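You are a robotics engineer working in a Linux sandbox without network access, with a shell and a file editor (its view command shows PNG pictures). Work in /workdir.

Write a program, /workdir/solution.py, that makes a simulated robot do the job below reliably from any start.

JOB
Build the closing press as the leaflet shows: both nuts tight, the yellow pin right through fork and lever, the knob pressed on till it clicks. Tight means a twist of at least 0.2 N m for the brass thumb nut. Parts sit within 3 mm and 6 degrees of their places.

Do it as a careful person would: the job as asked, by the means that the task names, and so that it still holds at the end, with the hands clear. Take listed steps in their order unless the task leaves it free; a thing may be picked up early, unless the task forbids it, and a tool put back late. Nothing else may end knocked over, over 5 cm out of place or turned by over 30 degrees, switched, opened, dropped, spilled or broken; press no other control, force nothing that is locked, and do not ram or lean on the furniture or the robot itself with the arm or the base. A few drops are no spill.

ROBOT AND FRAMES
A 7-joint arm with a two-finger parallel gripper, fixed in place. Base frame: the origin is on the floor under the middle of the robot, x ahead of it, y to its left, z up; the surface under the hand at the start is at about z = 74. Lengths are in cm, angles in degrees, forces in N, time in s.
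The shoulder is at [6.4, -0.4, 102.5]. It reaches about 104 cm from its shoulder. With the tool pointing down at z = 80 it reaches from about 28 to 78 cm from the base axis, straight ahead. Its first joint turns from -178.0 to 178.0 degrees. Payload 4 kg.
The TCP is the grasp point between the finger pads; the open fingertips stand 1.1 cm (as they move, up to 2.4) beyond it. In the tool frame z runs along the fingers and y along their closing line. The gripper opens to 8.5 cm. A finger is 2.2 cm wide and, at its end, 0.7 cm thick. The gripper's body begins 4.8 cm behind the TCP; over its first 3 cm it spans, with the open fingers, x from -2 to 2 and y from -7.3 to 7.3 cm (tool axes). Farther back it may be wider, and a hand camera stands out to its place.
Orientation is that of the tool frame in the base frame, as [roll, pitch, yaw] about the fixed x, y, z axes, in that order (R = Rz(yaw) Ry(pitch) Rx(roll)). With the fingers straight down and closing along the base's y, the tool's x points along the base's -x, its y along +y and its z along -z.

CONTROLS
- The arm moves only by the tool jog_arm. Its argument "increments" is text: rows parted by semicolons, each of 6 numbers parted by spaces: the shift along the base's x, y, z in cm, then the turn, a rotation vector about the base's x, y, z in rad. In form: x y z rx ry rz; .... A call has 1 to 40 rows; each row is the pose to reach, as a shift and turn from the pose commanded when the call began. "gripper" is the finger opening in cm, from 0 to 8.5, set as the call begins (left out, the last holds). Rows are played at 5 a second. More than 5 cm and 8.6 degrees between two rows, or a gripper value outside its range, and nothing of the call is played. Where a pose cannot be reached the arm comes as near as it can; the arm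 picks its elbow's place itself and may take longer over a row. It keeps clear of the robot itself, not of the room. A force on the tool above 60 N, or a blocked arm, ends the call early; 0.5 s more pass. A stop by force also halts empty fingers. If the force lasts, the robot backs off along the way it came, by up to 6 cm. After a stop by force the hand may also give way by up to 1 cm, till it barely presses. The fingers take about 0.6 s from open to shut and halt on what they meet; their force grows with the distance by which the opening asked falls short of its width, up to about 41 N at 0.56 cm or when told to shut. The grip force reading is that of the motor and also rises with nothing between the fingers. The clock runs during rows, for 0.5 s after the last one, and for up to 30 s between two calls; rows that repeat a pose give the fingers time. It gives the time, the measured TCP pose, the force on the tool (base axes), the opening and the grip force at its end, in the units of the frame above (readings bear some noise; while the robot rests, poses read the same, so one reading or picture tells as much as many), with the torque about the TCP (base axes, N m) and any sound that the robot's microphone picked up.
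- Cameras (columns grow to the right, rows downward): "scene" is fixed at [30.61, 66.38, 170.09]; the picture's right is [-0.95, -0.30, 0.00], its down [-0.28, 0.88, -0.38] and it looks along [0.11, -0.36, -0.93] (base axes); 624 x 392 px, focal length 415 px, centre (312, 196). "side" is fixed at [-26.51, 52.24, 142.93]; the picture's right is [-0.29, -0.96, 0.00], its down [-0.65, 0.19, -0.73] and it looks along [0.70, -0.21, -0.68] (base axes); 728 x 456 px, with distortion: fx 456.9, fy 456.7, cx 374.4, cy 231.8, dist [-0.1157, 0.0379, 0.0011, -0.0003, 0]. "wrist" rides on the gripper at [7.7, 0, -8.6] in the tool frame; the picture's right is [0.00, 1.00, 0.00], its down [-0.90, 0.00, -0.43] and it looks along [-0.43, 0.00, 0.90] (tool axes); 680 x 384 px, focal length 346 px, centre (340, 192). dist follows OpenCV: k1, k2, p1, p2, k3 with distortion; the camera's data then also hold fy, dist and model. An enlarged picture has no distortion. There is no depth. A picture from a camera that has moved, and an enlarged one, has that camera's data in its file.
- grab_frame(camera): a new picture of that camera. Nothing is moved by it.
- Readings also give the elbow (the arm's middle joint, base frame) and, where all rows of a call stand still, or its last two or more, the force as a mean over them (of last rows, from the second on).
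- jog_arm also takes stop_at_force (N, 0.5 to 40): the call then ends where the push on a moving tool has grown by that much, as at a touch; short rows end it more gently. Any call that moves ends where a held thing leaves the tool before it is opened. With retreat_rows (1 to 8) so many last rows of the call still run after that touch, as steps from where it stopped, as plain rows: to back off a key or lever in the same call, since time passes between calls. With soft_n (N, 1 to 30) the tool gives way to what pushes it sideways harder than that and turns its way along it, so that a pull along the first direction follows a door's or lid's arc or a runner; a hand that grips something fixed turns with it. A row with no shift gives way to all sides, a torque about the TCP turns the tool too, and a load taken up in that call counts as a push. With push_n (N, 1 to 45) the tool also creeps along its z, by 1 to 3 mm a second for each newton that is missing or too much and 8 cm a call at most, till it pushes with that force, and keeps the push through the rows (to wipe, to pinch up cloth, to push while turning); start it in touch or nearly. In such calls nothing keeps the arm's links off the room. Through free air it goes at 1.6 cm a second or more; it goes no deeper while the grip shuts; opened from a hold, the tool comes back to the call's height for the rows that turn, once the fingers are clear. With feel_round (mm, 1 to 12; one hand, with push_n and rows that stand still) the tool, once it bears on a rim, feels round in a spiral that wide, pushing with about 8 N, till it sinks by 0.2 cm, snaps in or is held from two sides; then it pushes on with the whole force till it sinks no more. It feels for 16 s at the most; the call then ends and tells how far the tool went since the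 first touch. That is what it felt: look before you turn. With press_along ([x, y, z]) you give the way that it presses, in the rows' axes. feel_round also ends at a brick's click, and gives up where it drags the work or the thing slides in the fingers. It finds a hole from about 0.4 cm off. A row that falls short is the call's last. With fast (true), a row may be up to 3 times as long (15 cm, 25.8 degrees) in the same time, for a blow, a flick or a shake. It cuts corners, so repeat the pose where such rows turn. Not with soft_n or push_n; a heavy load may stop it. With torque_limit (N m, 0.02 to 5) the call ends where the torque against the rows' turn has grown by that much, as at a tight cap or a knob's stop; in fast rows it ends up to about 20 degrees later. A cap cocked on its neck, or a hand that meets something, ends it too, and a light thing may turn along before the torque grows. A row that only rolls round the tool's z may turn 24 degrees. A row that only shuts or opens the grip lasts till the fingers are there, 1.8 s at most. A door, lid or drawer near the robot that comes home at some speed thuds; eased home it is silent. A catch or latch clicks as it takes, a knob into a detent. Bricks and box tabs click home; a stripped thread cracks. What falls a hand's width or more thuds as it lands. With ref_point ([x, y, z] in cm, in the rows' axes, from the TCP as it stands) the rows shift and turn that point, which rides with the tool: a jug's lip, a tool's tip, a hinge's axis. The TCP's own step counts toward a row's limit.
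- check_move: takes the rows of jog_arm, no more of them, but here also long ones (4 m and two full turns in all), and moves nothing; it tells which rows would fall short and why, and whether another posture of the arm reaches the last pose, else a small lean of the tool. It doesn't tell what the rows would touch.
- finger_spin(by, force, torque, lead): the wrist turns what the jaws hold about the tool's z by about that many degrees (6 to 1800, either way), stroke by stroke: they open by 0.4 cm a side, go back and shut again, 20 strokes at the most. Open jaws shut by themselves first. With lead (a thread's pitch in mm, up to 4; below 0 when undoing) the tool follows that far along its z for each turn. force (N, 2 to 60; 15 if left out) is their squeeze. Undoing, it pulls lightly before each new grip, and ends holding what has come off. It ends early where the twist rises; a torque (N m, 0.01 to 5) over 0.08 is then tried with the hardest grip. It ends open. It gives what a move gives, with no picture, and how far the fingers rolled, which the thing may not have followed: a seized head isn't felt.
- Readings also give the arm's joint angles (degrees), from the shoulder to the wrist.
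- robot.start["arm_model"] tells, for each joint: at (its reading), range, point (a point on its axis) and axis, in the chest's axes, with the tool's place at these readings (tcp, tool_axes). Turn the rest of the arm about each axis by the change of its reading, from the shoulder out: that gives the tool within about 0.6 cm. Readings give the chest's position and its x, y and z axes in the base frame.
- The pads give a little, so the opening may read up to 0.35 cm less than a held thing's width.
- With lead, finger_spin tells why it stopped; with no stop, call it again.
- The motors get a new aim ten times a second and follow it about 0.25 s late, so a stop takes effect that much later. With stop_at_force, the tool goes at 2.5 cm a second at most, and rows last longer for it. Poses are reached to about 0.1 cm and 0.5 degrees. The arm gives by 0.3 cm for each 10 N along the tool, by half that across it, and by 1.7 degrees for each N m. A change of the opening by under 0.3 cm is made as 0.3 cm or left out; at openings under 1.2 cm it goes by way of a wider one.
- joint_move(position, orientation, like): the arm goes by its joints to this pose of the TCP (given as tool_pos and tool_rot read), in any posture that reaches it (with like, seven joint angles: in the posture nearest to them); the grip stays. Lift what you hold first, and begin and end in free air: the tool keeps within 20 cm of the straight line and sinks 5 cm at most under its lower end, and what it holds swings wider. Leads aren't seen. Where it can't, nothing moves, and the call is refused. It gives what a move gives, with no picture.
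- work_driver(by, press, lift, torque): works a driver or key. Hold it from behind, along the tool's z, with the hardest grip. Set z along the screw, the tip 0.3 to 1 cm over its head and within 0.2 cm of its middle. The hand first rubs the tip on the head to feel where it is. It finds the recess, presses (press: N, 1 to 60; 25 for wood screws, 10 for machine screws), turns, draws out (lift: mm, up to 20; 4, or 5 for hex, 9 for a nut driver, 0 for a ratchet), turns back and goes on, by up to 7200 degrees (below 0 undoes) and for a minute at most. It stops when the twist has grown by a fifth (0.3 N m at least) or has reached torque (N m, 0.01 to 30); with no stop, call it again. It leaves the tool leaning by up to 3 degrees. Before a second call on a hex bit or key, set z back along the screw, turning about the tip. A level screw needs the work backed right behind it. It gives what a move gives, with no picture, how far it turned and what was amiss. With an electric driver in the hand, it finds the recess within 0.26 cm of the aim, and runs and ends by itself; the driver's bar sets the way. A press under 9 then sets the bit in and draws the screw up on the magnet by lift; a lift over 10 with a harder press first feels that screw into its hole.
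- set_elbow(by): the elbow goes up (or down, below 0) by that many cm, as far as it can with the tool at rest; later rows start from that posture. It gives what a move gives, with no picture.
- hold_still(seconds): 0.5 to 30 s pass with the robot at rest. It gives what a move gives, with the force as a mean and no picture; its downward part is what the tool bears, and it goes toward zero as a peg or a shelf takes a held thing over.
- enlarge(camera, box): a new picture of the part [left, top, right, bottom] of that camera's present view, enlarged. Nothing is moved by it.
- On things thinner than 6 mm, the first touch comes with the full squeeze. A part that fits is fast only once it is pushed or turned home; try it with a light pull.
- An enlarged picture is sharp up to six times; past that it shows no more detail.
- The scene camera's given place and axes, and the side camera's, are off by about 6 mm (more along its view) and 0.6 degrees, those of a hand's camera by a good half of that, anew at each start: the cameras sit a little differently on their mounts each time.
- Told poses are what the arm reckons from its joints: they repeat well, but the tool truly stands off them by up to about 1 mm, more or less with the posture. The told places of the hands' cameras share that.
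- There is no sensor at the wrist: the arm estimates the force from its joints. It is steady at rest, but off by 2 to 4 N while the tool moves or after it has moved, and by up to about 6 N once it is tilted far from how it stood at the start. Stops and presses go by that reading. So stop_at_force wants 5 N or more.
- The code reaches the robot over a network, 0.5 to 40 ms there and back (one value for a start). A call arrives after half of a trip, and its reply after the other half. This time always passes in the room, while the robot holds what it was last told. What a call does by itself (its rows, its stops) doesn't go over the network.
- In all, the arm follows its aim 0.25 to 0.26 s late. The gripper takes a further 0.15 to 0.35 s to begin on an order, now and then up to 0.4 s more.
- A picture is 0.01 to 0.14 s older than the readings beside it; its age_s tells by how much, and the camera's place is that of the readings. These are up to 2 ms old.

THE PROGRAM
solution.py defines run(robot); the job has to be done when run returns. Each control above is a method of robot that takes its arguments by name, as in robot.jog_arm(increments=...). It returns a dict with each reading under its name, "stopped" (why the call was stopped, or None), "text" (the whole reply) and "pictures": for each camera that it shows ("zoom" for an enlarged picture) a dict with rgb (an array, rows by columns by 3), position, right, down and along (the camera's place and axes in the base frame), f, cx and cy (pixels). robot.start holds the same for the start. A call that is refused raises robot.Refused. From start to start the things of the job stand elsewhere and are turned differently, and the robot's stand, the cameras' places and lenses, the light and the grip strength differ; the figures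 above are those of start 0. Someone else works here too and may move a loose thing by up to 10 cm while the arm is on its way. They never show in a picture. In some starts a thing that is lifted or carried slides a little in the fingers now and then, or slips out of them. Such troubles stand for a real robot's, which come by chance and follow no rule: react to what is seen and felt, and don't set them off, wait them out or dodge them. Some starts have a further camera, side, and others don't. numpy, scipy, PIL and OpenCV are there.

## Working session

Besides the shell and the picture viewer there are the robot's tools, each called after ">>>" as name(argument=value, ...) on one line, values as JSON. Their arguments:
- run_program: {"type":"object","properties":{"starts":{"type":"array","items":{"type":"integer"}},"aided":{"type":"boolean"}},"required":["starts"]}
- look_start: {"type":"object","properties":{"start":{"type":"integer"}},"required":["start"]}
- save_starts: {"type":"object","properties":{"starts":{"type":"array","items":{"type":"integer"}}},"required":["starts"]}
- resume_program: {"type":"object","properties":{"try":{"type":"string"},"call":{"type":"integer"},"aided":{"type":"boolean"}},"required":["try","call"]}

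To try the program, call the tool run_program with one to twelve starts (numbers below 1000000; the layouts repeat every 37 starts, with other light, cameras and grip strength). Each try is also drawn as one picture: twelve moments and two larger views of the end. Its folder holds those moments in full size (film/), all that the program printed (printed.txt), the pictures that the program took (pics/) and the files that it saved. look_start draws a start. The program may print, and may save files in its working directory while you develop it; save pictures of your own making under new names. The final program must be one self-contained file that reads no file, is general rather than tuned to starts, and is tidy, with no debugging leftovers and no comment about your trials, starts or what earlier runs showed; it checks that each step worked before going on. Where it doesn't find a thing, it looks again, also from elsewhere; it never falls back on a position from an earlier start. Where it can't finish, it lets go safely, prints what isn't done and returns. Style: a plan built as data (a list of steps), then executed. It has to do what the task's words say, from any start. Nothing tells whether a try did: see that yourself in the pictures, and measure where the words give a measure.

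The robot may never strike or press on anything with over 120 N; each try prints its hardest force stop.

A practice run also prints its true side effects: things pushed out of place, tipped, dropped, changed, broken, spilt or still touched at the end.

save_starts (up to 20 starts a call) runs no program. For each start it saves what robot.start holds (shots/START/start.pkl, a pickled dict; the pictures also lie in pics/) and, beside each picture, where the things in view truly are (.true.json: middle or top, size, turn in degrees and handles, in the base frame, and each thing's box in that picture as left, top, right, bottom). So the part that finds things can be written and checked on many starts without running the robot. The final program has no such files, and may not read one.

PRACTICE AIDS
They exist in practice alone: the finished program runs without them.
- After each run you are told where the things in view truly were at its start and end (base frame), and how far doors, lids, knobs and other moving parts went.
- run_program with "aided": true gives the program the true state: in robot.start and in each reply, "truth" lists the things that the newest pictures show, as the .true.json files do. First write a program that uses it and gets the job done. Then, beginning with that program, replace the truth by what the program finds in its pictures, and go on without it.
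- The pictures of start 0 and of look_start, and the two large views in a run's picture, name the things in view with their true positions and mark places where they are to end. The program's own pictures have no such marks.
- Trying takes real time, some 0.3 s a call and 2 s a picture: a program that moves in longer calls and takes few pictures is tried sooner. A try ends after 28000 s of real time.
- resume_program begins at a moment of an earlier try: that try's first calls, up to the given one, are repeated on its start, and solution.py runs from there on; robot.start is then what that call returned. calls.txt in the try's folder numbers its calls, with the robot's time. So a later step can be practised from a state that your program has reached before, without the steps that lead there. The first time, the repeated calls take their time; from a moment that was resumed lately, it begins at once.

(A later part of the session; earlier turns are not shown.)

```bash
cd /workdir; cat src/10_geom.py src/20_models.py
```

```text
import contextlib
import itertools
from collections import deque, namedtuple

import cv2
import numpy as np
from scipy import ndimage
from scipy.spatial import KDTree
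from scipy.spatial.transform import Rotation

# ---------------------------------------------------------------- poses

X, Y, Z = np.eye(3)


def pose(at=(0, 0, 0), turn=(0, 0, 0)):
    """4x4 pose from a place (cm) and a rotation vector (degrees)."""
    m = np.eye(4)
    m[:3, :3] = Rotation.from_rotvec(np.array(turn, float), degrees=True).as_matrix()
    m[:3, 3] = at
    return m


def inv(m):
    out = np.eye(4)
    out[:3, :3] = m[:3, :3].T
    out[:3, 3] = -m[:3, :3].T @ m[:3, 3]
    return out


def apply(m, points):
    return np.asarray(points, float) @ m[:3, :3].T + m[:3, 3]


def shifted(m, by):
    return pose(by) @ m


def turn_of(m):
    return Rotation.from_matrix(m[:3, :3]).as_rotvec(degrees=True)


def turned(m, turn, about=None):
    """The pose turned by a rotation vector (degrees) about its own origin, or about a point."""
    about = m[:3, 3] if about is None else np.asarray(about, float)
    return pose(about, turn) @ pose(-about) @ m


def blend(a, b, share):
    return shifted(turned(a, share * turn_of(b @ inv(a))), share * (b - a)[:3, 3])


def gap(a, b):
    """Distance (cm) and angle (degrees) between two poses."""
    return np.linalg.norm((a - b)[:3, 3]), np.linalg.norm(turn_of(a @ inv(b)))


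def yaw_of(m):
    return np.degrees(np.arctan2(m[1, 0], m[0, 0]))


def on_end(m):
    """Whether the pose's z points about straight up or down."""
    return abs(m[2, 2]) > 0.95


def wrap(angle, period=360):
    return (angle + period / 2) % period - period / 2


def unit(v):
    return v / (np.linalg.norm(v, axis=-1, keepdims=True) + 1e-12)


def angle_between(a, b):
    return np.degrees(np.arccos(np.clip(unit(a) @ unit(b), -1, 1)))


# ---------------------------------------------------------------- shapes

class Solid:
    """A convex piece of a shape: what lies behind all `faces` and within `radius` of `mid` over the `curved` axes.

    A hole only adds its rims to the outline; a solid that is not drawn only hides and obstructs;
    one without rims runs smoothly into its neighbours; `coils` show as rings from the side.
    `error` is how far (cm) the real edges may lie off.
    """

    def __init__(self, corners, faces, lines=(), curved=(), colour=None,
                 hole=False, drawn=True, rims=True, coils=0, error=0.02):
        corners = np.array(corners, float)
        self.mid, self.half = (corners.max(0) + corners.min(0)) / 2, np.ptp(corners, axis=0) / 2
        self.faces = np.array(faces, float).reshape(-1, 3)
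        self.levels = (corners @ self.faces.T).max(0)
        self.lines, self.curved = list(lines), list(curved)
        self.radius = self.half[self.curved[0]] if curved else 0.0
        self.colour, self.hole, self.drawn = colour, hole, drawn
        self.rims, self.coils, self.error = rims, coils, error

    def distance(self, points):
        q = points @ self.faces.T - self.levels
        if self.curved:
            q = np.c_[q, np.linalg.norm((points - self.mid)[:, self.curved], axis=1) - self.radius]
        return q.max(1)

    def skin(self, step=0.4):
        """Points spread over the surface."""
        steps = [np.linspace(-h, h, int(2 * h / step) + 2) for h in self.half]
        points = np.stack(np.meshgrid(*steps), -1).reshape(-1, 3)
        if self.curved:
            out = np.linalg.norm(points[:, self.curved], axis=1, keepdims=True)
            points[:, self.curved] *= self.radius / np.maximum(out, self.radius)
        return self.mid + points[np.abs(self.distance(self.mid + points)) < 0.05]

    def entry(self, eye, rays, grow=0.0):
        """Where along each ray from the eye the solid begins (inf for a miss)."""
        rate = rays @ self.faces.T + 1e-12
        cut = (self.levels + grow - self.faces @ eye) / rate
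        near = np.where(rate < 0, cut, 0).max(1, initial=0)
        far = np.where(rate > 0, cut, np.inf).min(1, initial=np.inf)
        if self.curved:
            d, c = rays[:, self.curved], (eye - self.mid)[self.curved]
            a, b = (d * d).sum(1) + 1e-12, d @ c
            disc = b * b - a * (c @ c - (self.radius + grow) ** 2)
            root = np.sqrt(np.maximum(disc, 0))
            near = np.maximum(near, (-b - root) / a)
            far = np.where(disc > 0, np.minimum(far, (-b + root) / a), -1)
        return np.where(near < far, near, np.inf)

    def outline(self, eye, step):
        """Points and directions of the edges, with the contours that a curved face shows to the eye."""
        def shares(length):
            n = max(1, int(length / step))
            return (np.arange(n)[:, None] + 0.5) / n

        def line(a, b):
            t = shares(np.linalg.norm(b - a))
            return a + t * (b - a), np.tile(unit(b - a), (len(t), 1))

        def ring(centre, a, b, radius):
            t = 2 * np.pi * shares(max(2 * np.pi * radius, 12 * step))
            return centre + radius * (np.cos(t) * a + np.sin(t) * b), np.cos(t) * b - np.sin(t) * a

        out = [line(a, b) for a, b in self.lines]
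        if self.curved:
            axes = np.eye(3)[self.curved]
            to_eye = (eye - self.mid) @ axes.T @ axes
            sine = min(self.radius / (np.linalg.norm(to_eye) + 1e-9), 1)
            centre = self.mid + unit(to_eye) * self.radius * sine
            radius = self.radius * np.sqrt(1 - sine ** 2)
            if len(axes) == 2:
                length = self.faces[0] * self.half
                side = radius * unit(np.cross(length, to_eye))
                for s in (-1, 1):
                    if self.rims:
                        out.append(ring(self.mid + s * length, *axes, self.radius))
                    if not self.hole and sine < 1:
                        out.append(line(centre + s * side - length, centre + s * side + length))
                if abs(unit(eye - self.mid) @ self.faces[0]) < 0.45:
                    out += [ring(self.mid + s * length, *axes, self.radius)
                            for s in np.linspace(-1, 1, self.coils + 2)[1:-1]]
            else:
                a = unit(np.cross(to_eye, [0.6, 0.8, 0]))
                out.append(ring(centre, a, unit(np.cross(to_eye, a)), radius))
        return np.hstack([np.zeros((2, 0, 3)), *out])


def span_of(value):
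    """A single number stands for the span from minus it to plus it."""
    return (-value, value) if np.isscalar(value) else tuple(sorted(value))


def prism(polygon, span, colour=None, axis=2, **kw):
    """A convex polygon over the other two axes, drawn out along `axis`."""
    along = np.eye(3)[axis]
    ring = np.insert(np.array(polygon, float), axis, 0, axis=1)
    sides = unit(np.cross(np.roll(ring, -1, 0) - ring, along))
    sides *= np.sign(((ring - ring.mean(0)) * sides).sum(1, keepdims=True))
    low, high = (ring + s * along for s in span_of(span))
    lines = [*zip(low, np.roll(low, -1, 0)), *zip(high, np.roll(high, -1, 0)), *zip(low, high)]
    return Solid([*low, *high], [along, -along, *sides], lines, colour=colour, **kw)


def box(x, y, z, colour=None, **kw):
    (x0, x1), (y0, y1) = span_of(x), span_of(y)
    return prism([(x0, y0), (x1, y0), (x1, y1), (x0, y1)], z, colour, **kw)


def drum(radius, span, colour=None, at=(0, 0), axis=2, **kw):
    along = np.eye(3)[axis]
    corners = [np.insert(np.add(at, s * radius), axis, end) for s, end in zip((-1.0, 1.0), span_of(span))]
    return Solid(corners, [along, -along], curved=[i for i in range(3) if i != axis], colour=colour, **kw)


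def bevelled(radius, span, colour=None, bevel=0.06, **kw):
    low, high = span
    return [drum(radius, (low + bevel, high - bevel), colour, **kw), drum(radius - bevel, span, colour, **kw)]


def ball(radius, at, colour=None):
    return Solid([np.add(at, -radius), np.add(at, radius)], [], curved=(0, 1, 2), colour=colour)


class Body(namedtuple('Body', 'solids pose')):
    """A shape (a list of solids) at a pose."""

    def distance(self, points):
        local = apply(inv(self.pose), points)
        return np.min([s.distance(local) for s in self.solids if not s.hole], axis=0)

    def skin(self):
        return apply(self.pose, np.vstack([s.skin() for s in self.solids if not s.hole]))

    def hides(self, eye, points, grow):
        back = inv(self.pose)
        eye, points = apply(back, eye), apply(back, points)
        return np.min([s.entry(eye, points - eye, grow) for s in self.solids if not s.hole], axis=0) < 1

    def outline(self, eye, step):
        """The edge points (own frame) that the body itself leaves in sight, and their directions."""
        local_eye = apply(inv(self.pose), eye)
        points, tangents = [], []
        for solid in (s for s in self.solids if s.drawn):
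            p, t = solid.outline(local_eye, step)
            keep = np.ones(len(p), bool)
            for other in self.solids:
                if other is not solid and not solid.hole and not other.hole:
                    keep &= other.distance(p) > 0.004
            points.append(p[keep])
            tangents.append(t[keep])
        points, tangents = np.vstack(points), np.vstack(tangents)
        seen = ~self.hides(eye, apply(self.pose, points), -0.012)
        return points[seen], tangents[seen]


# ---------------------------------------------------------------- the hand

WRIST_CAMERA = np.array([[0, -0.9026, -0.4305, 7.68], [1, 0, 0, 0], [0, -0.4305, 0.9026, -8.55], [0, 0, 0, 1]])
PICTURE, FOCAL = np.array([680, 384]), 346
WIDE_OPEN = 8.5
PAD_POINT = 0.8  # a part is held this far behind the fingertips


def fingertip(opening):
    """How far the fingertips stand beyond the TCP."""
    return 2.39 - 0.985 * (5.715 - np.sqrt(5.715 ** 2 - (opening / 2 - 0.55) ** 2))


def pads(opening):
    tip, corner, solids = fingertip(opening), 0.52, []
    for side in (-1, 1):
        y = (side * (opening / 2 + 0.018), side * (opening / 2 + 0.678))
        solids += [box(1.1, y, (tip - 3.75, tip - corner)), box(1.1 - corner, y, (tip - corner, tip))]
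        solids += [drum(corner, y, at=(s * (1.1 - corner), tip - corner), axis=1) for s in (-1, 1)]
    return solids


def hand_blocks(shut, opening):
    """The room that the hand takes between two openings: spans of x, |y| and z in the tool frame."""
    tip, inner, outer = fingertip(shut), shut / 2, opening / 2
    return np.array([
        [(-0.8, 0.8), (inner, outer + 0.7), (tip - 3.75, tip)],
        [(-1.1, 1.1), (inner, outer + 0.7), (tip - 3.75, tip - 0.3)],
        [(-0.7, 0.7), (inner, outer + 1.3), (tip - 4, tip - 0.5)],
        [(-1.9, 1.9), (inner, outer + 2.9), (-5, tip - 3.75)],
        [(-2, 2), (-1, outer + 3.2), (-6.3, -4.8)],
        [(-2, 2), (-1, 5.6 + 0.4 * outer), (-10, -6.3)],
        [(-3.75, 3.75), (-1, 3.75), (-14, -8.3)],
        [(-5.5, -3.2), (-1, 1.6), (-12, -8.3)],
        [(6.7, 9.4), (-1, 1.4), (-13.5, -8.2)],
        [(-4.7, 7.6), (-1, 4.7), (-35, -13.5)]])


# ---------------------------------------------------------------- the kit

PLATE, SHOULDER, POST_TOP, POST_X = 1.6, 9.45, 12.68, 5.5
SIDES = (-1, 1)


def slab(x, y, z, corner, colour):
    """A bar with its upright edges chamfered."""
    (x0, x1), (y0, y1) = span_of(x), span_of(y)
    return prism([(x0, y0 + corner), (x0 + corner, y0), (x1 - corner, y0), (x1, y0 + corner),
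                  (x1, y1 - corner), (x1 - corner, y1), (x0 + corner, y1), (x0, y1 - corner)], z, colour)


class Part:
    """A part of the kit, drawn upright with its foot at z = 0.

    fold: how often the shape repeats in a turn about its z (0: it is round); flip: its height, if either end may be up.
    holds: where it can be gripped, the best first: the point between the pads, the closing axis and the width there.
    turns: the ways in which it can lie on the table, the usual one first.
    tips: slanted ways to set it down, from which it falls into a better one.
    handle: a hold that is too weak to carry it, but serves to roll it upright.
    """

    def __init__(self, name, solids, fold, holds=(), turns=(0 * Z,), tips=(), flip=None, handle=None):
        self.name, self.solids, self.fold, self.flip = name, solids, fold, flip
        self.holds, self.handle = holds, handle
        self.skin = np.vstack([solid.skin() for solid in solids if not solid.hole])
        self.middle = (self.skin.min(0) + self.skin.max(0)) / 2
        self.rests = [self.resting(pose(turn=turn)) if turn.any() else pose() for turn in turns]
        self.tips = [self.resting(pose(turn=turn)) for turn in tips]

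    def resting(self, turn):
        return shifted(turn, -apply(turn, self.middle) * (X + Y) - apply(turn, self.skin)[:, 2].min() * Z)


BASE = Part('base', [
    box(7.8, 4.51, (0, PLATE), 'steel'),
    box(2.3, 1.6, (PLATE - 0.6, PLATE), hole=True, drawn=False),
    *(solid for s in SIDES for solid in (
        box((7.8 * s, 10 * s), 1.2, (0, 0.6), 'steel'),
        drum(0.59, (PLATE, SHOULDER), at=(POST_X * s, 0)),
        drum(0.4, (SHOULDER, POST_TOP - 0.15), at=(POST_X * s, 0), drawn=False),
        drum(0.29, (POST_TOP - 0.15, POST_TOP), at=(POST_X * s, 0))))],
    2)
DIE = Part('die', [
    box(2.2, 1.5, (0, 2.2), 'brass'), box(1.25, 0.43, (1.7, 2.2), hole=True)],
    2, [((0, 0, 2), Y, 3), ((0, 0, 2), X, 4.4), ((0, 0, 1.1), Y, 3), ((0, 0, 1.1), X, 4.4)],
    [0 * Z, 90 * X, 90 * Y, 180 * X], [40 * X, 45 * Y, 115 * X])
SPRING = Part('spring', [
    drum(0.87, (0.25, 4.2), 'grey', coils=12, error=0.12), drum(0.69, (0.25, 4.2), hole=True)],
    0, [((0, 0, 3.7), Y, 1.76), ((0, 0, 2.5), Y, 1.76)], [0 * Z, 90 * Y], flip=4.45)
RAM = Part('ram bar', [
    slab(7, 1.5, (0, 1.4), 0.2, 'steel'), drum(0.6, (0, 1.4), hole=True),
    *(drum(0.72, (0, 1.4), at=(POST_X * s, 0), hole=True) for s in SIDES)],
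    2, [*(((x, 0, 1), Y, 3) for x in (0, -2, 2)), *(((0, s, 0.7), Z, 1.4) for s in SIDES)],
    [0 * Z, 90 * X], [45 * X, 135 * X], flip=1.4)
PUNCH = Part('punch', [
    drum(0.5, (0.05, 2.8), 'black'), drum(1.0, (2.8, 3.73), 'black'), drum(0.93, (3.7, 3.8), 'black')],
    0, [((0, 0, 3.55), Y, 2), ((0, 0, 2.8), Y, 2), ((0, 0, 1.3), Y, 1), ((0, 0, 0.5), Y, 1), ((0, 0, 1.9), Z, 3.8)],
    [0 * Z, 80 * Y, 180 * Y], [120 * Y])
SPACER = Part('spacer', [
    *bevelled(1.3, (0, 2.1), 'red', 0.04), drum(0.745, (0, 2.1), hole=True)],
    0, [((0, 0, 1.3), Y, 2.6), ((0, 0, 2), Y, 2.6), ((0, 0, 1.05), Z, 2.1)], [0 * Z, 90 * Y], flip=2.1)
BRIDGE = Part('bridge', [
    slab(7, (-2.1, 1.5), (0, 1.4), 0.2, 'blue'), box(1.5, (1.5, 5.6), (0, 1.4), 'blue'),
    box((-1.5, -0.655), (2.7, 5.6), (1.4, 5), 'blue'), box((0.655, 1.4), (2.7, 5.6), (1.4, 5), 'blue'),
    box(0.655, (5.05, 5.6), (1.4, 4.6), 'blue'), box(0.655, (3.8, 5.05), (1.4, 2.8), 'blue', drawn=False),
    drum(0.5, (0.9, 1.4), at=(4, 3.8), axis=0, hole=True),
    drum(0.73, (0, 1.4), hole=True), *(drum(0.53, (0, 1.4), at=(POST_X * s, 0), hole=True) for s in SIDES)],
    1, [((-0.05, 3.9, 3), X, 2.9), *(((3 * s, -0.3, 1), Y, 3.6) for s in SIDES)],
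    [0 * Z, 143 * X, 90 * X, -90 * X], [45 * X])
NUT = Part('thumb nut', [
    drum(1.31, (0.5, 1.5), 'brass'), drum(0.8, (0, 0.5), 'brass'), drum(0.425, (0, 1.5), hole=True)],
    0, [((0, 0, 1.25), Y, 2.65), ((0, 0, 1.7), Y, 2.65), ((0, 0, 0.75), Z, 1.5)],
    [0 * Z, 45 * Y, 90 * Y, 180 * Y])
ROD = Part('push rod', [
    drum(0.597, (0.11, 3.79), 'steel'), drum(0.51, (0, 3.9), 'steel')],
    0, [((0, 0, 3.5), Y, 1.2), ((0, 0, 2), Y, 1.2), ((0, 0, 1.95), Z, 3.9)], [0 * Z, 90 * Y], flip=3.9)
LEVER = Part('lever', [
    prism([(-5.42, 0), (0.6, 0), (1, 0.4), (1, 1.6), (0.6, 2), (-4.62, 2), (-5.42, 1.5)], 0.6, 'steel', axis=0),
    drum(0.29, (-10.3, -5.42), at=(0, 1.05), axis=1), drum(0.69, (0.63, 1.4), 'steel', at=(0, -10.85)),
    drum(0.31, (1.4, 2.7), at=(0, -10.85)), drum(0.55, 0.6, at=(0, 1), axis=0, hole=True)],
    1, [*(((0, y, 1.15), X, 1.2) for y in (-3.4, -4.6, -1.8)), ((0, -3.2, 1), Z, 2)],
    [0 * Z, 90 * Y, -90 * Y], handle=((0, -10.85, 2.55), Y, 0.62))
PIN = Part('pin', [
    *bevelled(0.7, (2.6, 3.8), 'brass'), drum(0.395, (0.4, 2.6), rims=False), drum(0.2, (-0.02, 0))],
    0, [*(((0, 0, z), Y, 1.4) for z in (4.05, 3.2, 2.3)), ((0, 0, 1.3), Y, 0.8), ((0, 0, 1.9), Z, 3.8)],
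    [83 * Y, 115 * Y, 180 * Y])
KNOB = Part('knob', [
    ball(1.4, (0, 0, 1.1), 'black')],
    0, [((0, 0, 1.25), Y, 2.78)])
RACK = Part('rack', [
    slab(2.02, (-6.2, 2.06), (0, 2.3), 0.15, 'wood'), box(2.02, (2.06, 6.24), (0, 0.45), 'wood'),
    box((-1.81, 0.23), (3.43, 5.88), (0.45, 1.77), 'wood'),
    drum(0.54, (0, 2.3), at=(0, -4.18), hole=True), drum(0.64, (0, 2.3), hole=True)],
    1)
PLAINEST_FIRST = [BRIDGE, RACK, RAM, DIE, SPACER, NUT, KNOB, LEVER, PIN, PUNCH, ROD, SPRING]
```

```bash
cd /workdir; cat src/30_vision.py src/35_spot.py
```

```text
# ---------------------------------------------------------------- pictures

# Hues as log(red / green) and log(blue / green), against the grey of the press's base.
HUES = {'mat': (-0.23, -0.15), 'grey': (0.01, 0.02), 'red': (0.9, -0.1), 'brass': (0.24, -0.9),
        'blue': (-0.3, 0.42), 'wood': (0.3, -0.3)}
BLACK_BELOW = -0.68


class View:
    """A picture with its camera. `mount` corrects the told place of the camera; `grey` is its white balance."""

    def __init__(self, picture, mount=None, grey=None):
        self.rgb, self.grey = np.ascontiguousarray(picture['rgb']), grey
        self.f, self.centre = picture['f'], np.array([picture['cx'], picture['cy']]) - 0.5
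        self.size = np.array(self.rgb.shape[1::-1])
        self.told = pose(picture['position'])
        axes = np.column_stack([picture['right'], picture['down'], picture['along']])
        self.told[:3, :3] = Rotation.from_matrix(axes).as_matrix()
        self.pose = self.told if mount is None else self.told @ mount
        self._slopes, self._masks = None, {}

    @property
    def eye(self):
        return self.pose[:3, 3]

    def project(self, points, camera=None):
        p = apply(inv(self.pose if camera is None else camera), points)
        return self.f * p[..., :2] / np.maximum(p[..., 2:], 0.1) + self.centre

    def rays(self, pixels):
        p = (np.asarray(pixels, float) - self.centre) / self.f
        return np.concatenate([p, np.ones_like(p[..., :1])], -1) @ self.pose[:3, :3].T

    def on_level(self, pixels, z):
        rays = self.rays(pixels)
        return self.eye + rays * (z - self.eye[2]) / np.minimum(rays[..., 2:], -1e-3)

    def shows(self, pixels, margin=3):
        return ((pixels > margin) & (pixels < self.size - 1 - margin)).all(-1)

    def scale(self, point):
        """Pixels to the cm at that point."""
        return self.f / max((point - self.eye) @ self.pose[:3, 2], 1)

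    def tones(self, pixels=None):
        """The two hue values and the log of the brightness, at these pixels or everywhere."""
        rgb = cv2.blur(self.rgb, (3, 3)) if pixels is None else sample(self.rgb, pixels[None])[0]
        logs = np.log(rgb + np.float32(3))
        return np.stack([logs[..., 0] - logs[..., 1], logs[..., 2] - logs[..., 1], logs[..., 1]], -1)

    def has_colour(self, colour, pixels=None):
        a, b, light = np.moveaxis(self.tones(pixels) - self.grey, -1, 0)
        nearest = np.argmin([(a - u) ** 2 + (b - v) ** 2 for u, v in HUES.values()], axis=0)
        if colour in ('steel', 'black'):
            return (nearest == list(HUES).index('grey')) & ((light < BLACK_BELOW) == (colour == 'black'))
        return nearest == list(HUES).index(colour)

    def mask(self, colour):
        if colour not in self._masks:
            self._masks[colour] = self.has_colour(colour).astype(np.uint8)
        return self._masks[colour]

    def soft(self):
        return cv2.GaussianBlur(np.sqrt(self.rgb.astype(np.float32) + 6), (0, 0), 0.9)

    def edge_profiles(self, pixels, normals, reach):
        """Edge strength (in units of the picture's grain) along each normal, at every half pixel."""
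        if self._slopes is None:
            slopes = [cv2.Sobel(self.soft(), cv2.CV_32F, *d) for d in ((1, 0), (0, 1))]
            grain = max(np.median(np.linalg.norm(slopes[0][::3, ::3], axis=2)), 0.08)
            self._slopes = [s / grain for s in slopes]
        offsets = np.arange(-2 * reach, 2 * reach + 1) / 2
        tangents = normals[:, ::-1] * [1, -1]
        line = pixels[:, None] + offsets[:, None] * normals[:, None]
        gx, gy = (np.mean([sample(s, line + k * tangents[:, None]) for k in (-1.2, 0, 1.2)], axis=0)
                  for s in self._slopes)
        across, along = (np.linalg.norm(gx * d[:, :1, None] + gy * d[:, 1:, None], axis=2)
                         for d in (normals, tangents))
        return np.maximum(across - 0.6 * along, 0)


def sample(image, pixels):
    return cv2.remap(image, pixels.astype(np.float32), None, cv2.INTER_LINEAR, borderMode=cv2.BORDER_REPLICATE)


class Edges:
    """The outline of a body as a view should show it, and the edges found in the picture near to it."""

    def __init__(self, view, body, others=(), reach=4, count=400):
        self.view, self.reach = view, int(np.ceil(reach))
        scale = view.scale(body.pose[:3, 3])
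        step = max(3 / scale, sum(s.half.sum() for s in body.solids if s.drawn) * 3 / count)
        points, tangents = body.outline(view.eye, step)
        world = apply(body.pose, points)
        pixels = view.project(world)
        ahead = view.project(apply(body.pose, points + 0.01 * tangents)) - pixels
        keep = view.shows(pixels) & (np.linalg.norm(ahead, axis=1) > 0.002 * scale)
        for other in others:
            keep &= ~other.hides(view.eye, world, 0.03)
        self.points, self.pixels = points[keep], pixels[keep]
        self.normals = unit(ahead[keep])[:, ::-1] * [1, -1]
        self.peaks = np.zeros((len(self.points), 4 * self.reach + 1))
        self.offsets = self.peaks + np.arange(-2 * self.reach, 2 * self.reach + 1) / 2
        if len(self.points):
            g = view.edge_profiles(self.pixels, self.normals, self.reach)
            left, mid, right = g[:, :-2], g[:, 1:-1], g[:, 2:]
            top = (mid > left) & (mid >= right) & (mid > 2.0)
            self.peaks[:, 1:-1] = top * mid / (mid + 6)
            self.offsets[:, 1:-1] += top * 0.25 * (left - right) / np.minimum(left - 2 * mid + right, -1e-6)

    def travel(self, body_pose, camera=None):
        """How far (pixels) each point lies along its normal with the body at that pose."""
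        return ((self.view.project(apply(body_pose, self.points), camera) - self.pixels) * self.normals).sum(1)

    def support(self, travel, width):
        """Mean edge strength met by the outline, for each row of `travel`."""
        span = np.arange(-int(4 * width), int(4 * width) + 1)
        padded = np.pad(self.peaks, ((0, 0), (len(span), len(span))))
        spread = np.max([np.roll(padded, k, 1) * np.exp(-0.5 * (k / 2 / width) ** 2) for k in span], axis=0)
        index = np.clip(np.rint(2 * (travel + self.reach)).astype(int) + len(span), 0, spread.shape[1] - 1)
        return spread[np.arange(len(self.points)), index].sum(-1)

    def match(self, travel, width):
        """Offset and weight of the likeliest edge for each point."""
        likely = self.peaks / (1 + ((self.offsets - travel[:, None]) / width) ** 2) ** 2
        best = likely.argmax(1)
        rows = np.arange(len(best))
        return self.offsets[rows, best], likely[rows, best]


def jacobian(function, x, steps):
    base = function(x)
    return base, np.column_stack([(function(x + d) - base) / h for d, h in zip(np.diag(steps), steps)])


def refine(edges, travel, x, spread, widths=(2.5, 1.5, 1.0, 0.8, 0.7, 0.7), trust=1.0):
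    """Least squares on the matched edges; travel(x) lists each outline's travel, `spread` is the prior on x."""
    for width in widths:
        now, slope = jacobian(lambda v: np.concatenate(travel(v)), x, spread * 1e-3)
        found = [e.match(t, width) for e, t in zip(edges, travel(x))]
        goal, weight = (np.concatenate(column) for column in zip(*found))
        weight = weight * trust
        normal = slope.T @ (weight[:, None] * slope) + np.diag(1 / spread ** 2)
        x = x + np.linalg.solve(normal, slope.T @ (weight * (goal - now)) - x / spread ** 2)
    return x


Fit = namedtuple('Fit', 'pose score count')


def fit_body(views, body, spread, others=(), rounds=2, pivot=None):
    """Moves a body until its outline lies on the edges in the views.

    `spread` is how far it may be off: shifts (cm) and turns (degrees) along and about the axes of `pivot`.
    The score is the share of the outline that meets an edge.
    """
    spread = np.array(spread, float)
    spread[3:] *= any(len(solid.curved) < 3 for solid in body.solids)
    free = spread > 0
    pivot = pose(body.pose[:3, 3]) if pivot is None else pivot
    start = inv(pivot) @ body.pose
    random = np.random.default_rng(0)

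    def placed(x):
        full = np.zeros(6)
        full[free] = x
        return pivot @ pose(full[:3], full[3:]) @ start

    size = max(np.linalg.norm(np.abs(apply(start, s.mid)) + s.half) for s in body.solids)
    slack = np.hypot(spread[:3].max(), np.radians(spread[3:].max()) * size)
    error = max(s.error for s in body.solids) * max(view.scale(pivot[:3, 3]) for view in views)
    x, spread = np.zeros(free.sum()), spread[free]
    for attempt in range(rounds):
        wide = attempt == 0
        edges = [Edges(v, Body(body.solids, placed(x)), others,
                       np.clip(1.6 * slack * v.scale(pivot[:3, 3]), 4, 70) if wide else max(5, 2 * error))
                 for v in views]
        edges = [e for e in edges if len(e.points)]
        if sum(len(e.points) for e in edges) < 12:
            return Fit(body.pose, 0.0, 0)
        if wide:
            slopes = [jacobian(lambda v: e.travel(placed(v)), x, spread * 1e-3)[1] for e in edges]
            elite, noise = np.zeros((1, len(x))), np.diag(spread * 0.7)
            for width in np.geomspace(max(1.5, edges[0].reach / 10), 1.0, 5):
                tries = elite[random.integers(len(elite), size=1500)] + random.normal(size=(1500, len(x))) @ noise
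                tries = np.vstack([elite, np.clip(tries, -1.5 * spread, 1.5 * spread)])
                merit = sum(e.support(tries @ s.T, width) for e, s in zip(edges, slopes))
                elite = tries[np.argsort(-merit)[:24]]
                noise = 0.45 * np.linalg.cholesky(np.atleast_2d(np.cov(elite.T)) + np.diag((0.02 * spread) ** 2)).T
            x = elite[0]
        trust = min(30 / np.mean([len(e.points) for e in edges]), 1) / max(error, 1) ** 2
        x = refine(edges, lambda v: [e.travel(placed(v)) for e in edges], x, spread, trust=trust)
    met = np.concatenate([e.match(e.travel(placed(x)), max(1.6, 0.7 * error))[1] for e in edges])
    return Fit(placed(x), float(np.mean(np.minimum(met / 0.35, 1))), len(met))


def top_side(body):
    """The points that the body shows from above, by their colour."""
    skin, back = body.skin(), inv(body.pose)
    low, high = skin.min(0), skin.max(0)
    spots = low + np.random.default_rng(0).random((500, 3)) * (high - low) * (X + Y)
    eye = apply(back, (low + high) / 2 + 500 * Z)
    rays = apply(back, spots) - eye
    depths = np.array([s.entry(eye, rays, 0.02 if s.hole else -0.04) for s in body.solids])
    for index, solid in enumerate(body.solids):
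        on = (depths.argmin(0) == index) & np.isfinite(depths[index])
        if solid.colour and on.any():
            yield solid.colour, apply(body.pose, eye + rays[on] * depths[index, on, None])


def colour_share(views, body, others=()):
    """How much of the body's top side has its colour in the views."""
    hits = []
    for (colour, points), view in itertools.product(top_side(body), views):
        seen = view.shows(view.project(points))
        for other in others:
            seen &= ~other.hides(view.eye, points, 0.03)
        if seen.any():
            hits.append(view.has_colour(colour, view.project(points[seen])))
    return float(np.concatenate(hits).mean()) if hits else 0.0


def calibrate(base_views, finger_views, base_pose, mount):
    """Fits the wrist camera's mount and the base's pose to views of the base and of the robot's own fingers."""
    for spread in (0.3, 0.3, 0.1):
        edges, starts = [], []
        for view, solids, at in ([(v, BASE.solids, base_pose) for v in base_views]
                                 + [(v, pads(w), np.eye(4)) for v, w in finger_views]):
            view.pose = view.told @ mount
            loose = (1, 1, 1, 0, 0, 4) if solids is BASE.solids else (1, 1, 1, 0, 0, 2)
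            starts.append(fit_body([view], Body(solids, at), spread * np.array(loose)).pose)
            edges.append(Edges(view, Body(solids, starts[-1]), count=600))

        def travel(x):
            places = [base_pose @ pose(x[6:9], x[9] * Z)] * len(base_views) + [np.eye(4)] * len(finger_views)
            return [e.travel(p, e.view.told @ mount @ pose(x[:3], x[3:6])) for e, p in zip(edges, places)]

        prior = np.array([0.4] * 6 + [1, 1, 1, 2])
        x = np.zeros(10)
        for _ in range(2):
            now, slope = jacobian(lambda v: np.concatenate(travel(v)), x, prior * 1e-3)
            x = x - np.linalg.solve(slope.T @ slope + np.diag(1 / prior ** 2), slope.T @ now + x / prior ** 2)
        x = refine(edges, travel, x, prior, (3, 2, 2, 1.5))
        mount, base_pose = mount @ pose(x[:3], x[3:6]), base_pose @ pose(x[6:9], x[9] * Z)
    return mount, base_pose


class Plan:
    """The views laid flat over a patch of the table, on any level, to look for a shape from above."""

    def __init__(self, views, frame, half, cell, on_mat=True):
        self.views, self.cell, self.on_mat = views, cell, on_mat
        self.size = tuple(int(2 * h / cell) for h in half[:2])
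        self.corner = frame @ pose([-half[0], -half[1], 0])
        self._maps = {}

    def flat(self, view, image, level):
        """The image as it falls on that level, and where it does."""
        to_camera = inv(view.pose) @ self.corner @ pose(level * Z)
        lens = np.array([[view.f, 0, view.centre[0]], [0, view.f, view.centre[1]], [0, 0, 1]])
        warp = lens @ (to_camera[:3, [0, 1, 3]] * [self.cell, self.cell, 1])
        inside = np.pad(np.ones(view.size[::-1] - 8, np.float32), 4)
        return [cv2.warpPerspective(i, warp, self.size, flags=cv2.WARP_INVERSE_MAP | cv2.INTER_LINEAR)
                for i in (image, inside)]

    def layer(self, kind, level):
        """The mean over the views of a colour's mask or, for 'edges', of the edges' doubled angles (cosine, sine)."""
        if (kind, level) not in self._maps:
            total, count = 0, 0.25
            for view in self.views:
                if kind == 'edges':
                    image, seen = self.flat(view, view.soft(), level)
                    gx, gy = (cv2.Sobel(image, cv2.CV_32F, *d) for d in ((1, 0), (0, 1)))
                    image = np.array([np.einsum('ijk,ijk->ij', *pair) for pair in ((gx - gy, gx + gy), (2 * gx, gy))])
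                    image /= np.hypot(*image) + 2.5
                else:
                    image, seen = self.flat(view, view.mask(kind)[..., None].astype(np.float32), level)
                total, count = total + seen * image.reshape(-1, *seen.shape), count + seen
            self._maps[kind, level] = [cv2.GaussianBlur(m, (0, 0), 0.8) for m in total / count]
        return self._maps[kind, level]

    def agreement(self, kind, points, weights):
        """For each cell, the weighted sum over a layer at these points round it."""
        half = int(np.abs(points[:, :2]).max() / self.cell) + 2
        columns, rows = np.rint(points[:, :2] / self.cell).astype(int).T + half
        levels, total = np.round(points[:, 2] * 2) / 2, 0
        for level in np.unique(levels):
            on = levels == level
            if on.mean() > 0.15:
                for found, wanted in zip(self.layer(kind, level), weights):
                    kernel = np.zeros((2 * half + 1, 2 * half + 1), np.float32)
                    np.add.at(kernel, (rows[on], columns[on]), wanted[on])
                    total = total + cv2.filter2D(found, -1, kernel, borderType=cv2.BORDER_CONSTANT)
        return total

    def spot(self, part, rest, most):
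        """The poses at which the part, lying that way, best meets edges and, once the light is known, its colours."""
        body = Body(part.solids, rest)
        points, tangents = body.outline(apply(rest, part.middle) + 30 * Z, 0.15)
        points, tangents = apply(rest, points), tangents @ rest[:3, :3].T
        points, tangents = (a[np.abs(tangents[:, 2]) < 0.5] for a in (points, tangents))
        radius = np.linalg.norm(points[:, :2], axis=1).max()
        fold = part.fold if on_end(rest) else 1
        patches = [] if self.views[0].grey is None else list(top_side(body))
        area = sum(len(patch) for _, patch in patches)
        scores, best_yaw = np.zeros((2, *self.size[::-1]), np.float32)
        for yaw in np.arange(0, 360 / fold, max(4, 14 / radius)) if fold else [0]:
            turn = pose(turn=yaw * Z)
            doubled = 2 * np.arctan2(*apply(turn, tangents)[:, 1::-1].T) + np.pi
            score = self.agreement('edges', apply(turn, points), np.array([np.cos(doubled), np.sin(doubled)]))
            if patches:
                score *= 0.3 + sum(self.agreement(colour, apply(turn, patch), np.ones((1, len(patch))))
                                   for colour, patch in patches) / area
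            best_yaw[score > scores] = yaw
            scores = np.maximum(scores, score)
        scores /= len(points)
        if patches and self.on_mat:
            scores *= np.minimum(cv2.blur(self.layer('mat', 0)[0], (int((2 * radius + 3) / self.cell),) * 2) / 0.25, 1)
        rows, columns = np.nonzero((scores == cv2.dilate(scores, np.ones((15, 15)))) & (scores > 0.1))
        peaks = sorted(zip(rows, columns), key=lambda at: -scores[at])[:most]
        return [(self.corner @ pose([c * self.cell, r * self.cell, 0], best_yaw[r, c] * Z) @ rest, scores[r, c])
                for r, c in peaks]
```

```bash
cd /workdir; cat src/40_hand.py
```

```text
# ---------------------------------------------------------------- the arm

class Trouble(Exception):
    """A step did not go as it should."""


class GiveUp(Exception):
    """The job cannot be finished."""


SHOULDER_AT = np.array([6.0, 0.0, 102.5])
UPPER_ARM, FOREARM, WRIST_TO_TCP = 42.1, 31.4, 30.95
NEAREST, FARTHEST, WRIST_BEND = 26.5, 71.5, 110
FREE_PACE, CARRY_PACE = 4.5, 2.5  # cm a row
DOWN = pose(turn=180 * X)  # fingers down, the camera toward +x


def azimuth(point):
    return np.degrees(np.arctan2(*(point - SHOULDER_AT)[1::-1]))


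def tool_pose(at, twist, lean=(0, 0, 0)):
    """Twist 0 has the camera away from the robot; the lean is a turn in axes that look away from the robot."""
    return pose(at, azimuth(at) * Z) @ pose(turn=lean) @ pose(turn=twist * Z) @ DOWN


def twist_and_lean(tool):
    local = pose(turn=-azimuth(tool[:3, 3]) * Z) @ tool @ DOWN
    lean = unit(np.cross(Z, local[:3, 2])) * angle_between(Z, local[:3, 2])
    return yaw_of(pose(turn=-lean) @ local), lean


def wrist_of(tool):
    return tool[:3, 3] - WRIST_TO_TCP * tool[:3, 2] - SHOULDER_AT


def reachable(tool):
    """Whether the arm reaches this pose with its elbow up and with room left in its joints."""
    wrist = wrist_of(tool)
    span = np.linalg.norm(wrist)
    if not NEAREST <= span <= FARTHEST:
        return False
    along = (span ** 2 + UPPER_ARM ** 2 - FOREARM ** 2) / (2 * span)
    up = unit(Z - unit(wrist) * unit(wrist)[2])
    elbow = along * unit(wrist) + np.sqrt(UPPER_ARM ** 2 - along ** 2) * up
    return angle_between(wrist - elbow, tool[:3, 2]) <= WRIST_BEND


def eased(tool):
    """The pose, shifted toward the robot and straightened as far as the arm needs."""
    twist, lean = twist_and_lean(tool)
    for share in np.linspace(1, 0, 21):
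        easier = tool_pose(tool[:3, 3], twist, share * lean)
        wrist = wrist_of(easier)
        excess = np.linalg.norm(wrist[:2]) - np.sqrt(FARTHEST ** 2 - wrist[2] ** 2) + 0.01
        easier = shifted(easier, -max(excess, 0) * unit(wrist * (X + Y)))
        if reachable(easier):
            break
    return easier


def plain_posture(tool):
    """Rough joint angles for the pose with the elbow up, and swung away from the mast on the stand's left."""
    bearing = azimuth(tool[:3, 3])
    away = max(bearing - 60, 0)
    return [float(angle) for angle in (bearing - 0.7 * away, 25, -away, 70, 0, 90, twist_and_lean(tool)[0])]


class Hand:
    """The robot's moves and pictures, in poses. `holding` is the width of what the fingers are to keep hold of."""

    def __init__(self, robot):
        self.robot, self.mount, self.grey = robot, np.eye(4), None
        self.ceiling = robot.start['tool_pos'][2]
        self.holding, self.sounds = None, ''
        self.note(robot.start)
        self.aim = self.tool

    def note(self, reply):
        self.reply, self.opening = reply, reply['width']
        self.sounds += str(reply.get('heard') or '')
        self.tool = pose(reply['tool_pos'])
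        self.tool[:3, :3] = Rotation.from_euler('xyz', reply['tool_rot'], degrees=True).as_matrix()

    def call(self, name, **arguments):
        """A control that moves the arm by its own lights."""
        self.note(getattr(self.robot, name)(**arguments))
        self.aim = self.tool
        return self.reply

    def jog(self, path, **options):
        """Plays the poses as rows. Tells whether the last one was reached."""
        while path:
            count = sum(1 for _ in itertools.takewhile(lambda p: gap(p, self.aim)[1] < 165, path[:40]))
            rows, path = path[:count], path[count:]
            start = self.aim
            steps = [[*(p - start)[:3, 3], *np.radians(turn_of(p @ inv(start)))] for p in rows]
            text = '; '.join(' '.join(f'{value:.5f}' for value in step) for step in steps)
            self.note(self.robot.jog_arm(increments=text, **options))
            distance, angle = gap(self.tool, rows[-1])
            if self.reply['stopped'] or distance > 1.2 or angle > 4:
                line = [blend(a, b, t) for a, b in zip([start, *rows], rows) for t in np.linspace(0, 1, 21)]
                nearest = min(line, key=lambda p: gap(p, self.tool)[0])
                self.aim = nearest if np.all(np.less(gap(nearest, self.tool), (0.3, 1.5))) else self.tool
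            else:
                self.aim = rows[-1]
            if self.has_lost_hold():
                raise Trouble('the part slipped out of the fingers')
            if self.aim is not rows[-1]:
                return False
        return True

    def has_lost_hold(self):
        return self.holding is not None and self.opening < self.holding - 0.45

    def line(self, start, goal, step=4.0):
        distance, angle = gap(start, goal)
        count = int(max(distance / step, angle / 7.5)) + 1
        return [blend(start, goal, (k + 1) / count) for k in range(count)]

    def move(self, goal, step=4.0, **options):
        return self.jog(self.line(self.aim, goal, step), **options)

    def aloft(self, tool, extra=0):
        """The pose, raised to the travelling level or that much over it."""
        return eased(shifted(tool, max(self.ceiling + extra - tool[2, 3], 0) * Z))

    def route(self, goal):
        """Up to the travelling level, round the robot and down again, the wrist never turning over its stop."""
        ends = [self.aloft(self.aim), self.aloft(goal)]
        polar = []
        for end in ends:
            at, (twist, lean) = end[:3, 3], twist_and_lean(end)
            polar.append(np.r_[azimuth(at), np.linalg.norm((at - SHOULDER_AT)[:2]), at[2], twist, lean])
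        polar[0][3] -= 360 * np.round((polar[0][3] - self.reply['joint angles'][6]) / 360)
        marks = [ends[0]]
        for share in np.linspace(0, 1, 13)[1:]:
            bearing, radius, z, twist, *lean = polar[0] + share * (polar[1] - polar[0])
            at = SHOULDER_AT * (X + Y) + apply(pose(turn=bearing * Z), [radius, 0, z])
            marks.append(eased(tool_pose(at, twist, lean)))
        marks = [self.aim, *marks, goal]
        fine = [p for a, b in zip(marks, marks[1:]) for p in self.line(a, b, 0.5)]
        path, pace = [self.aim], CARRY_PACE if self.holding else FREE_PACE
        for here, ahead in zip(fine, fine[1:]):
            room = np.clip(0.8 + 0.7 * min(gap(here, self.aim)[0], gap(here, goal)[0]), 0, pace)
            if np.any(np.greater(gap(path[-1], ahead), (room, 8.2))):
                path.append(here)
        return [*path[1:], goal]

    def travel(self, goal, **options):
        """Goes there through free air. Where the arm halts to keep clear of its own stand, it goes on by its joints."""
        for tries_left in (2, 1, 0):
            if self.jog(self.route(goal), **options):
                break
            why = self.reply['stopped'] or 'out of reach'
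            if not tries_left or self.reply['stopped'] and "robot's body" not in why:
                raise Trouble(f'the arm did not get through ({why})')
            self.move(self.aloft(self.aim))
            self.swing(goal if tries_left == 1 else self.aim)
        self.aim = blend(self.aim, self.tool, 0.3 if np.all(np.less(gap(self.aim, self.tool), (0.2, 0.8))) else 1)

    def swing(self, tool):
        """Goes by the joints to high over that pose, into the plain posture."""
        goal = self.aloft(tool, 6)
        angles = Rotation.from_matrix(goal[:3, :3]).as_euler('xyz', degrees=True)
        with contextlib.suppress(self.robot.Refused):
            self.call('joint_move', position=goal[:3, 3].tolist(), orientation=angles.tolist(), like=plain_posture(goal))

    def unfold(self):
        """Rises and takes the plain posture, with the wrist well away from its stops."""
        at = SHOULDER_AT * (X + Y) + apply(pose(turn=azimuth(self.aim[:3, 3]) * Z), [46, 0, self.ceiling])
        self.travel(tool_pose(at, np.clip(self.reply['joint angles'][6], -100, 100)), gripper=WIDE_OPEN)
        if abs(self.reply['joint angles'][2]) > 40:
            self.swing(self.aim)

    def lift_elbow(self):
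        if not plain_posture(self.aim)[2] - 30 < self.reply['joint angles'][2] < 30:
            self.call('set_elbow', by=10)

    def bear(self, way, force, rows, **options):
        """Pushes that way with a steady force while the tool is free to give."""
        self.jog([self.aim] * rows, push_n=force, press_along=way.tolist(), **options)
        self.aim = self.tool if self.reply['stopped'] else shifted(self.tool, 0.03 * force * way)

    def unwind(self, goal):
        """Back to that pose after a spin, the way that the wrist came."""
        rough = twist_and_lean(goal)[0] - self.reply['joint angles'][6]
        half_way = turned(goal, -(rough + wrap(yaw_of(goal @ inv(self.aim)) - rough)) / 2 * Z)
        self.jog(self.line(self.aim, half_way) + self.line(half_way, goal))

    def grip(self, opening):
        self.jog([self.aim] * 4, gripper=float(opening))

    def fingers(self):
        """The hand as a body, for what it hides."""
        blocks = hand_blocks(self.opening, self.opening)[2:4]
        backs = [box(x, (s * (y[0] + 0.3), s * y[1]), z) for x, y, z in blocks for s in SIDES]
        return Body(pads(self.opening) + backs, self.tool)

    def picture(self, box):
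        reply = self.robot.enlarge(camera='wrist', box=[float(edge) for edge in box])
        return View(reply['pictures']['zoom'], self.mount, self.grey)

    def close_up(self, points, margin=0.7):
        """A picture enlarged to hold these points and a margin (cm) round them."""
        p = apply(inv(self.tool @ WRIST_CAMERA @ self.mount), points)
        depth = np.maximum(p[:, 2:], 1)
        low, high = (np.clip(pick(FOCAL * (p[:, :2] + s * margin) / depth, axis=0) + PICTURE / 2, 0, PICTURE)
                     for pick, s in ((np.min, -1), (np.max, 1)))
        half = PICTURE / 2 * max(*(high - low) / PICTURE, 0.3)
        middle = np.clip((low + high) / 2, half, PICTURE - half)
        return self.picture(np.round([*(middle - half), *(middle + half)]))
```

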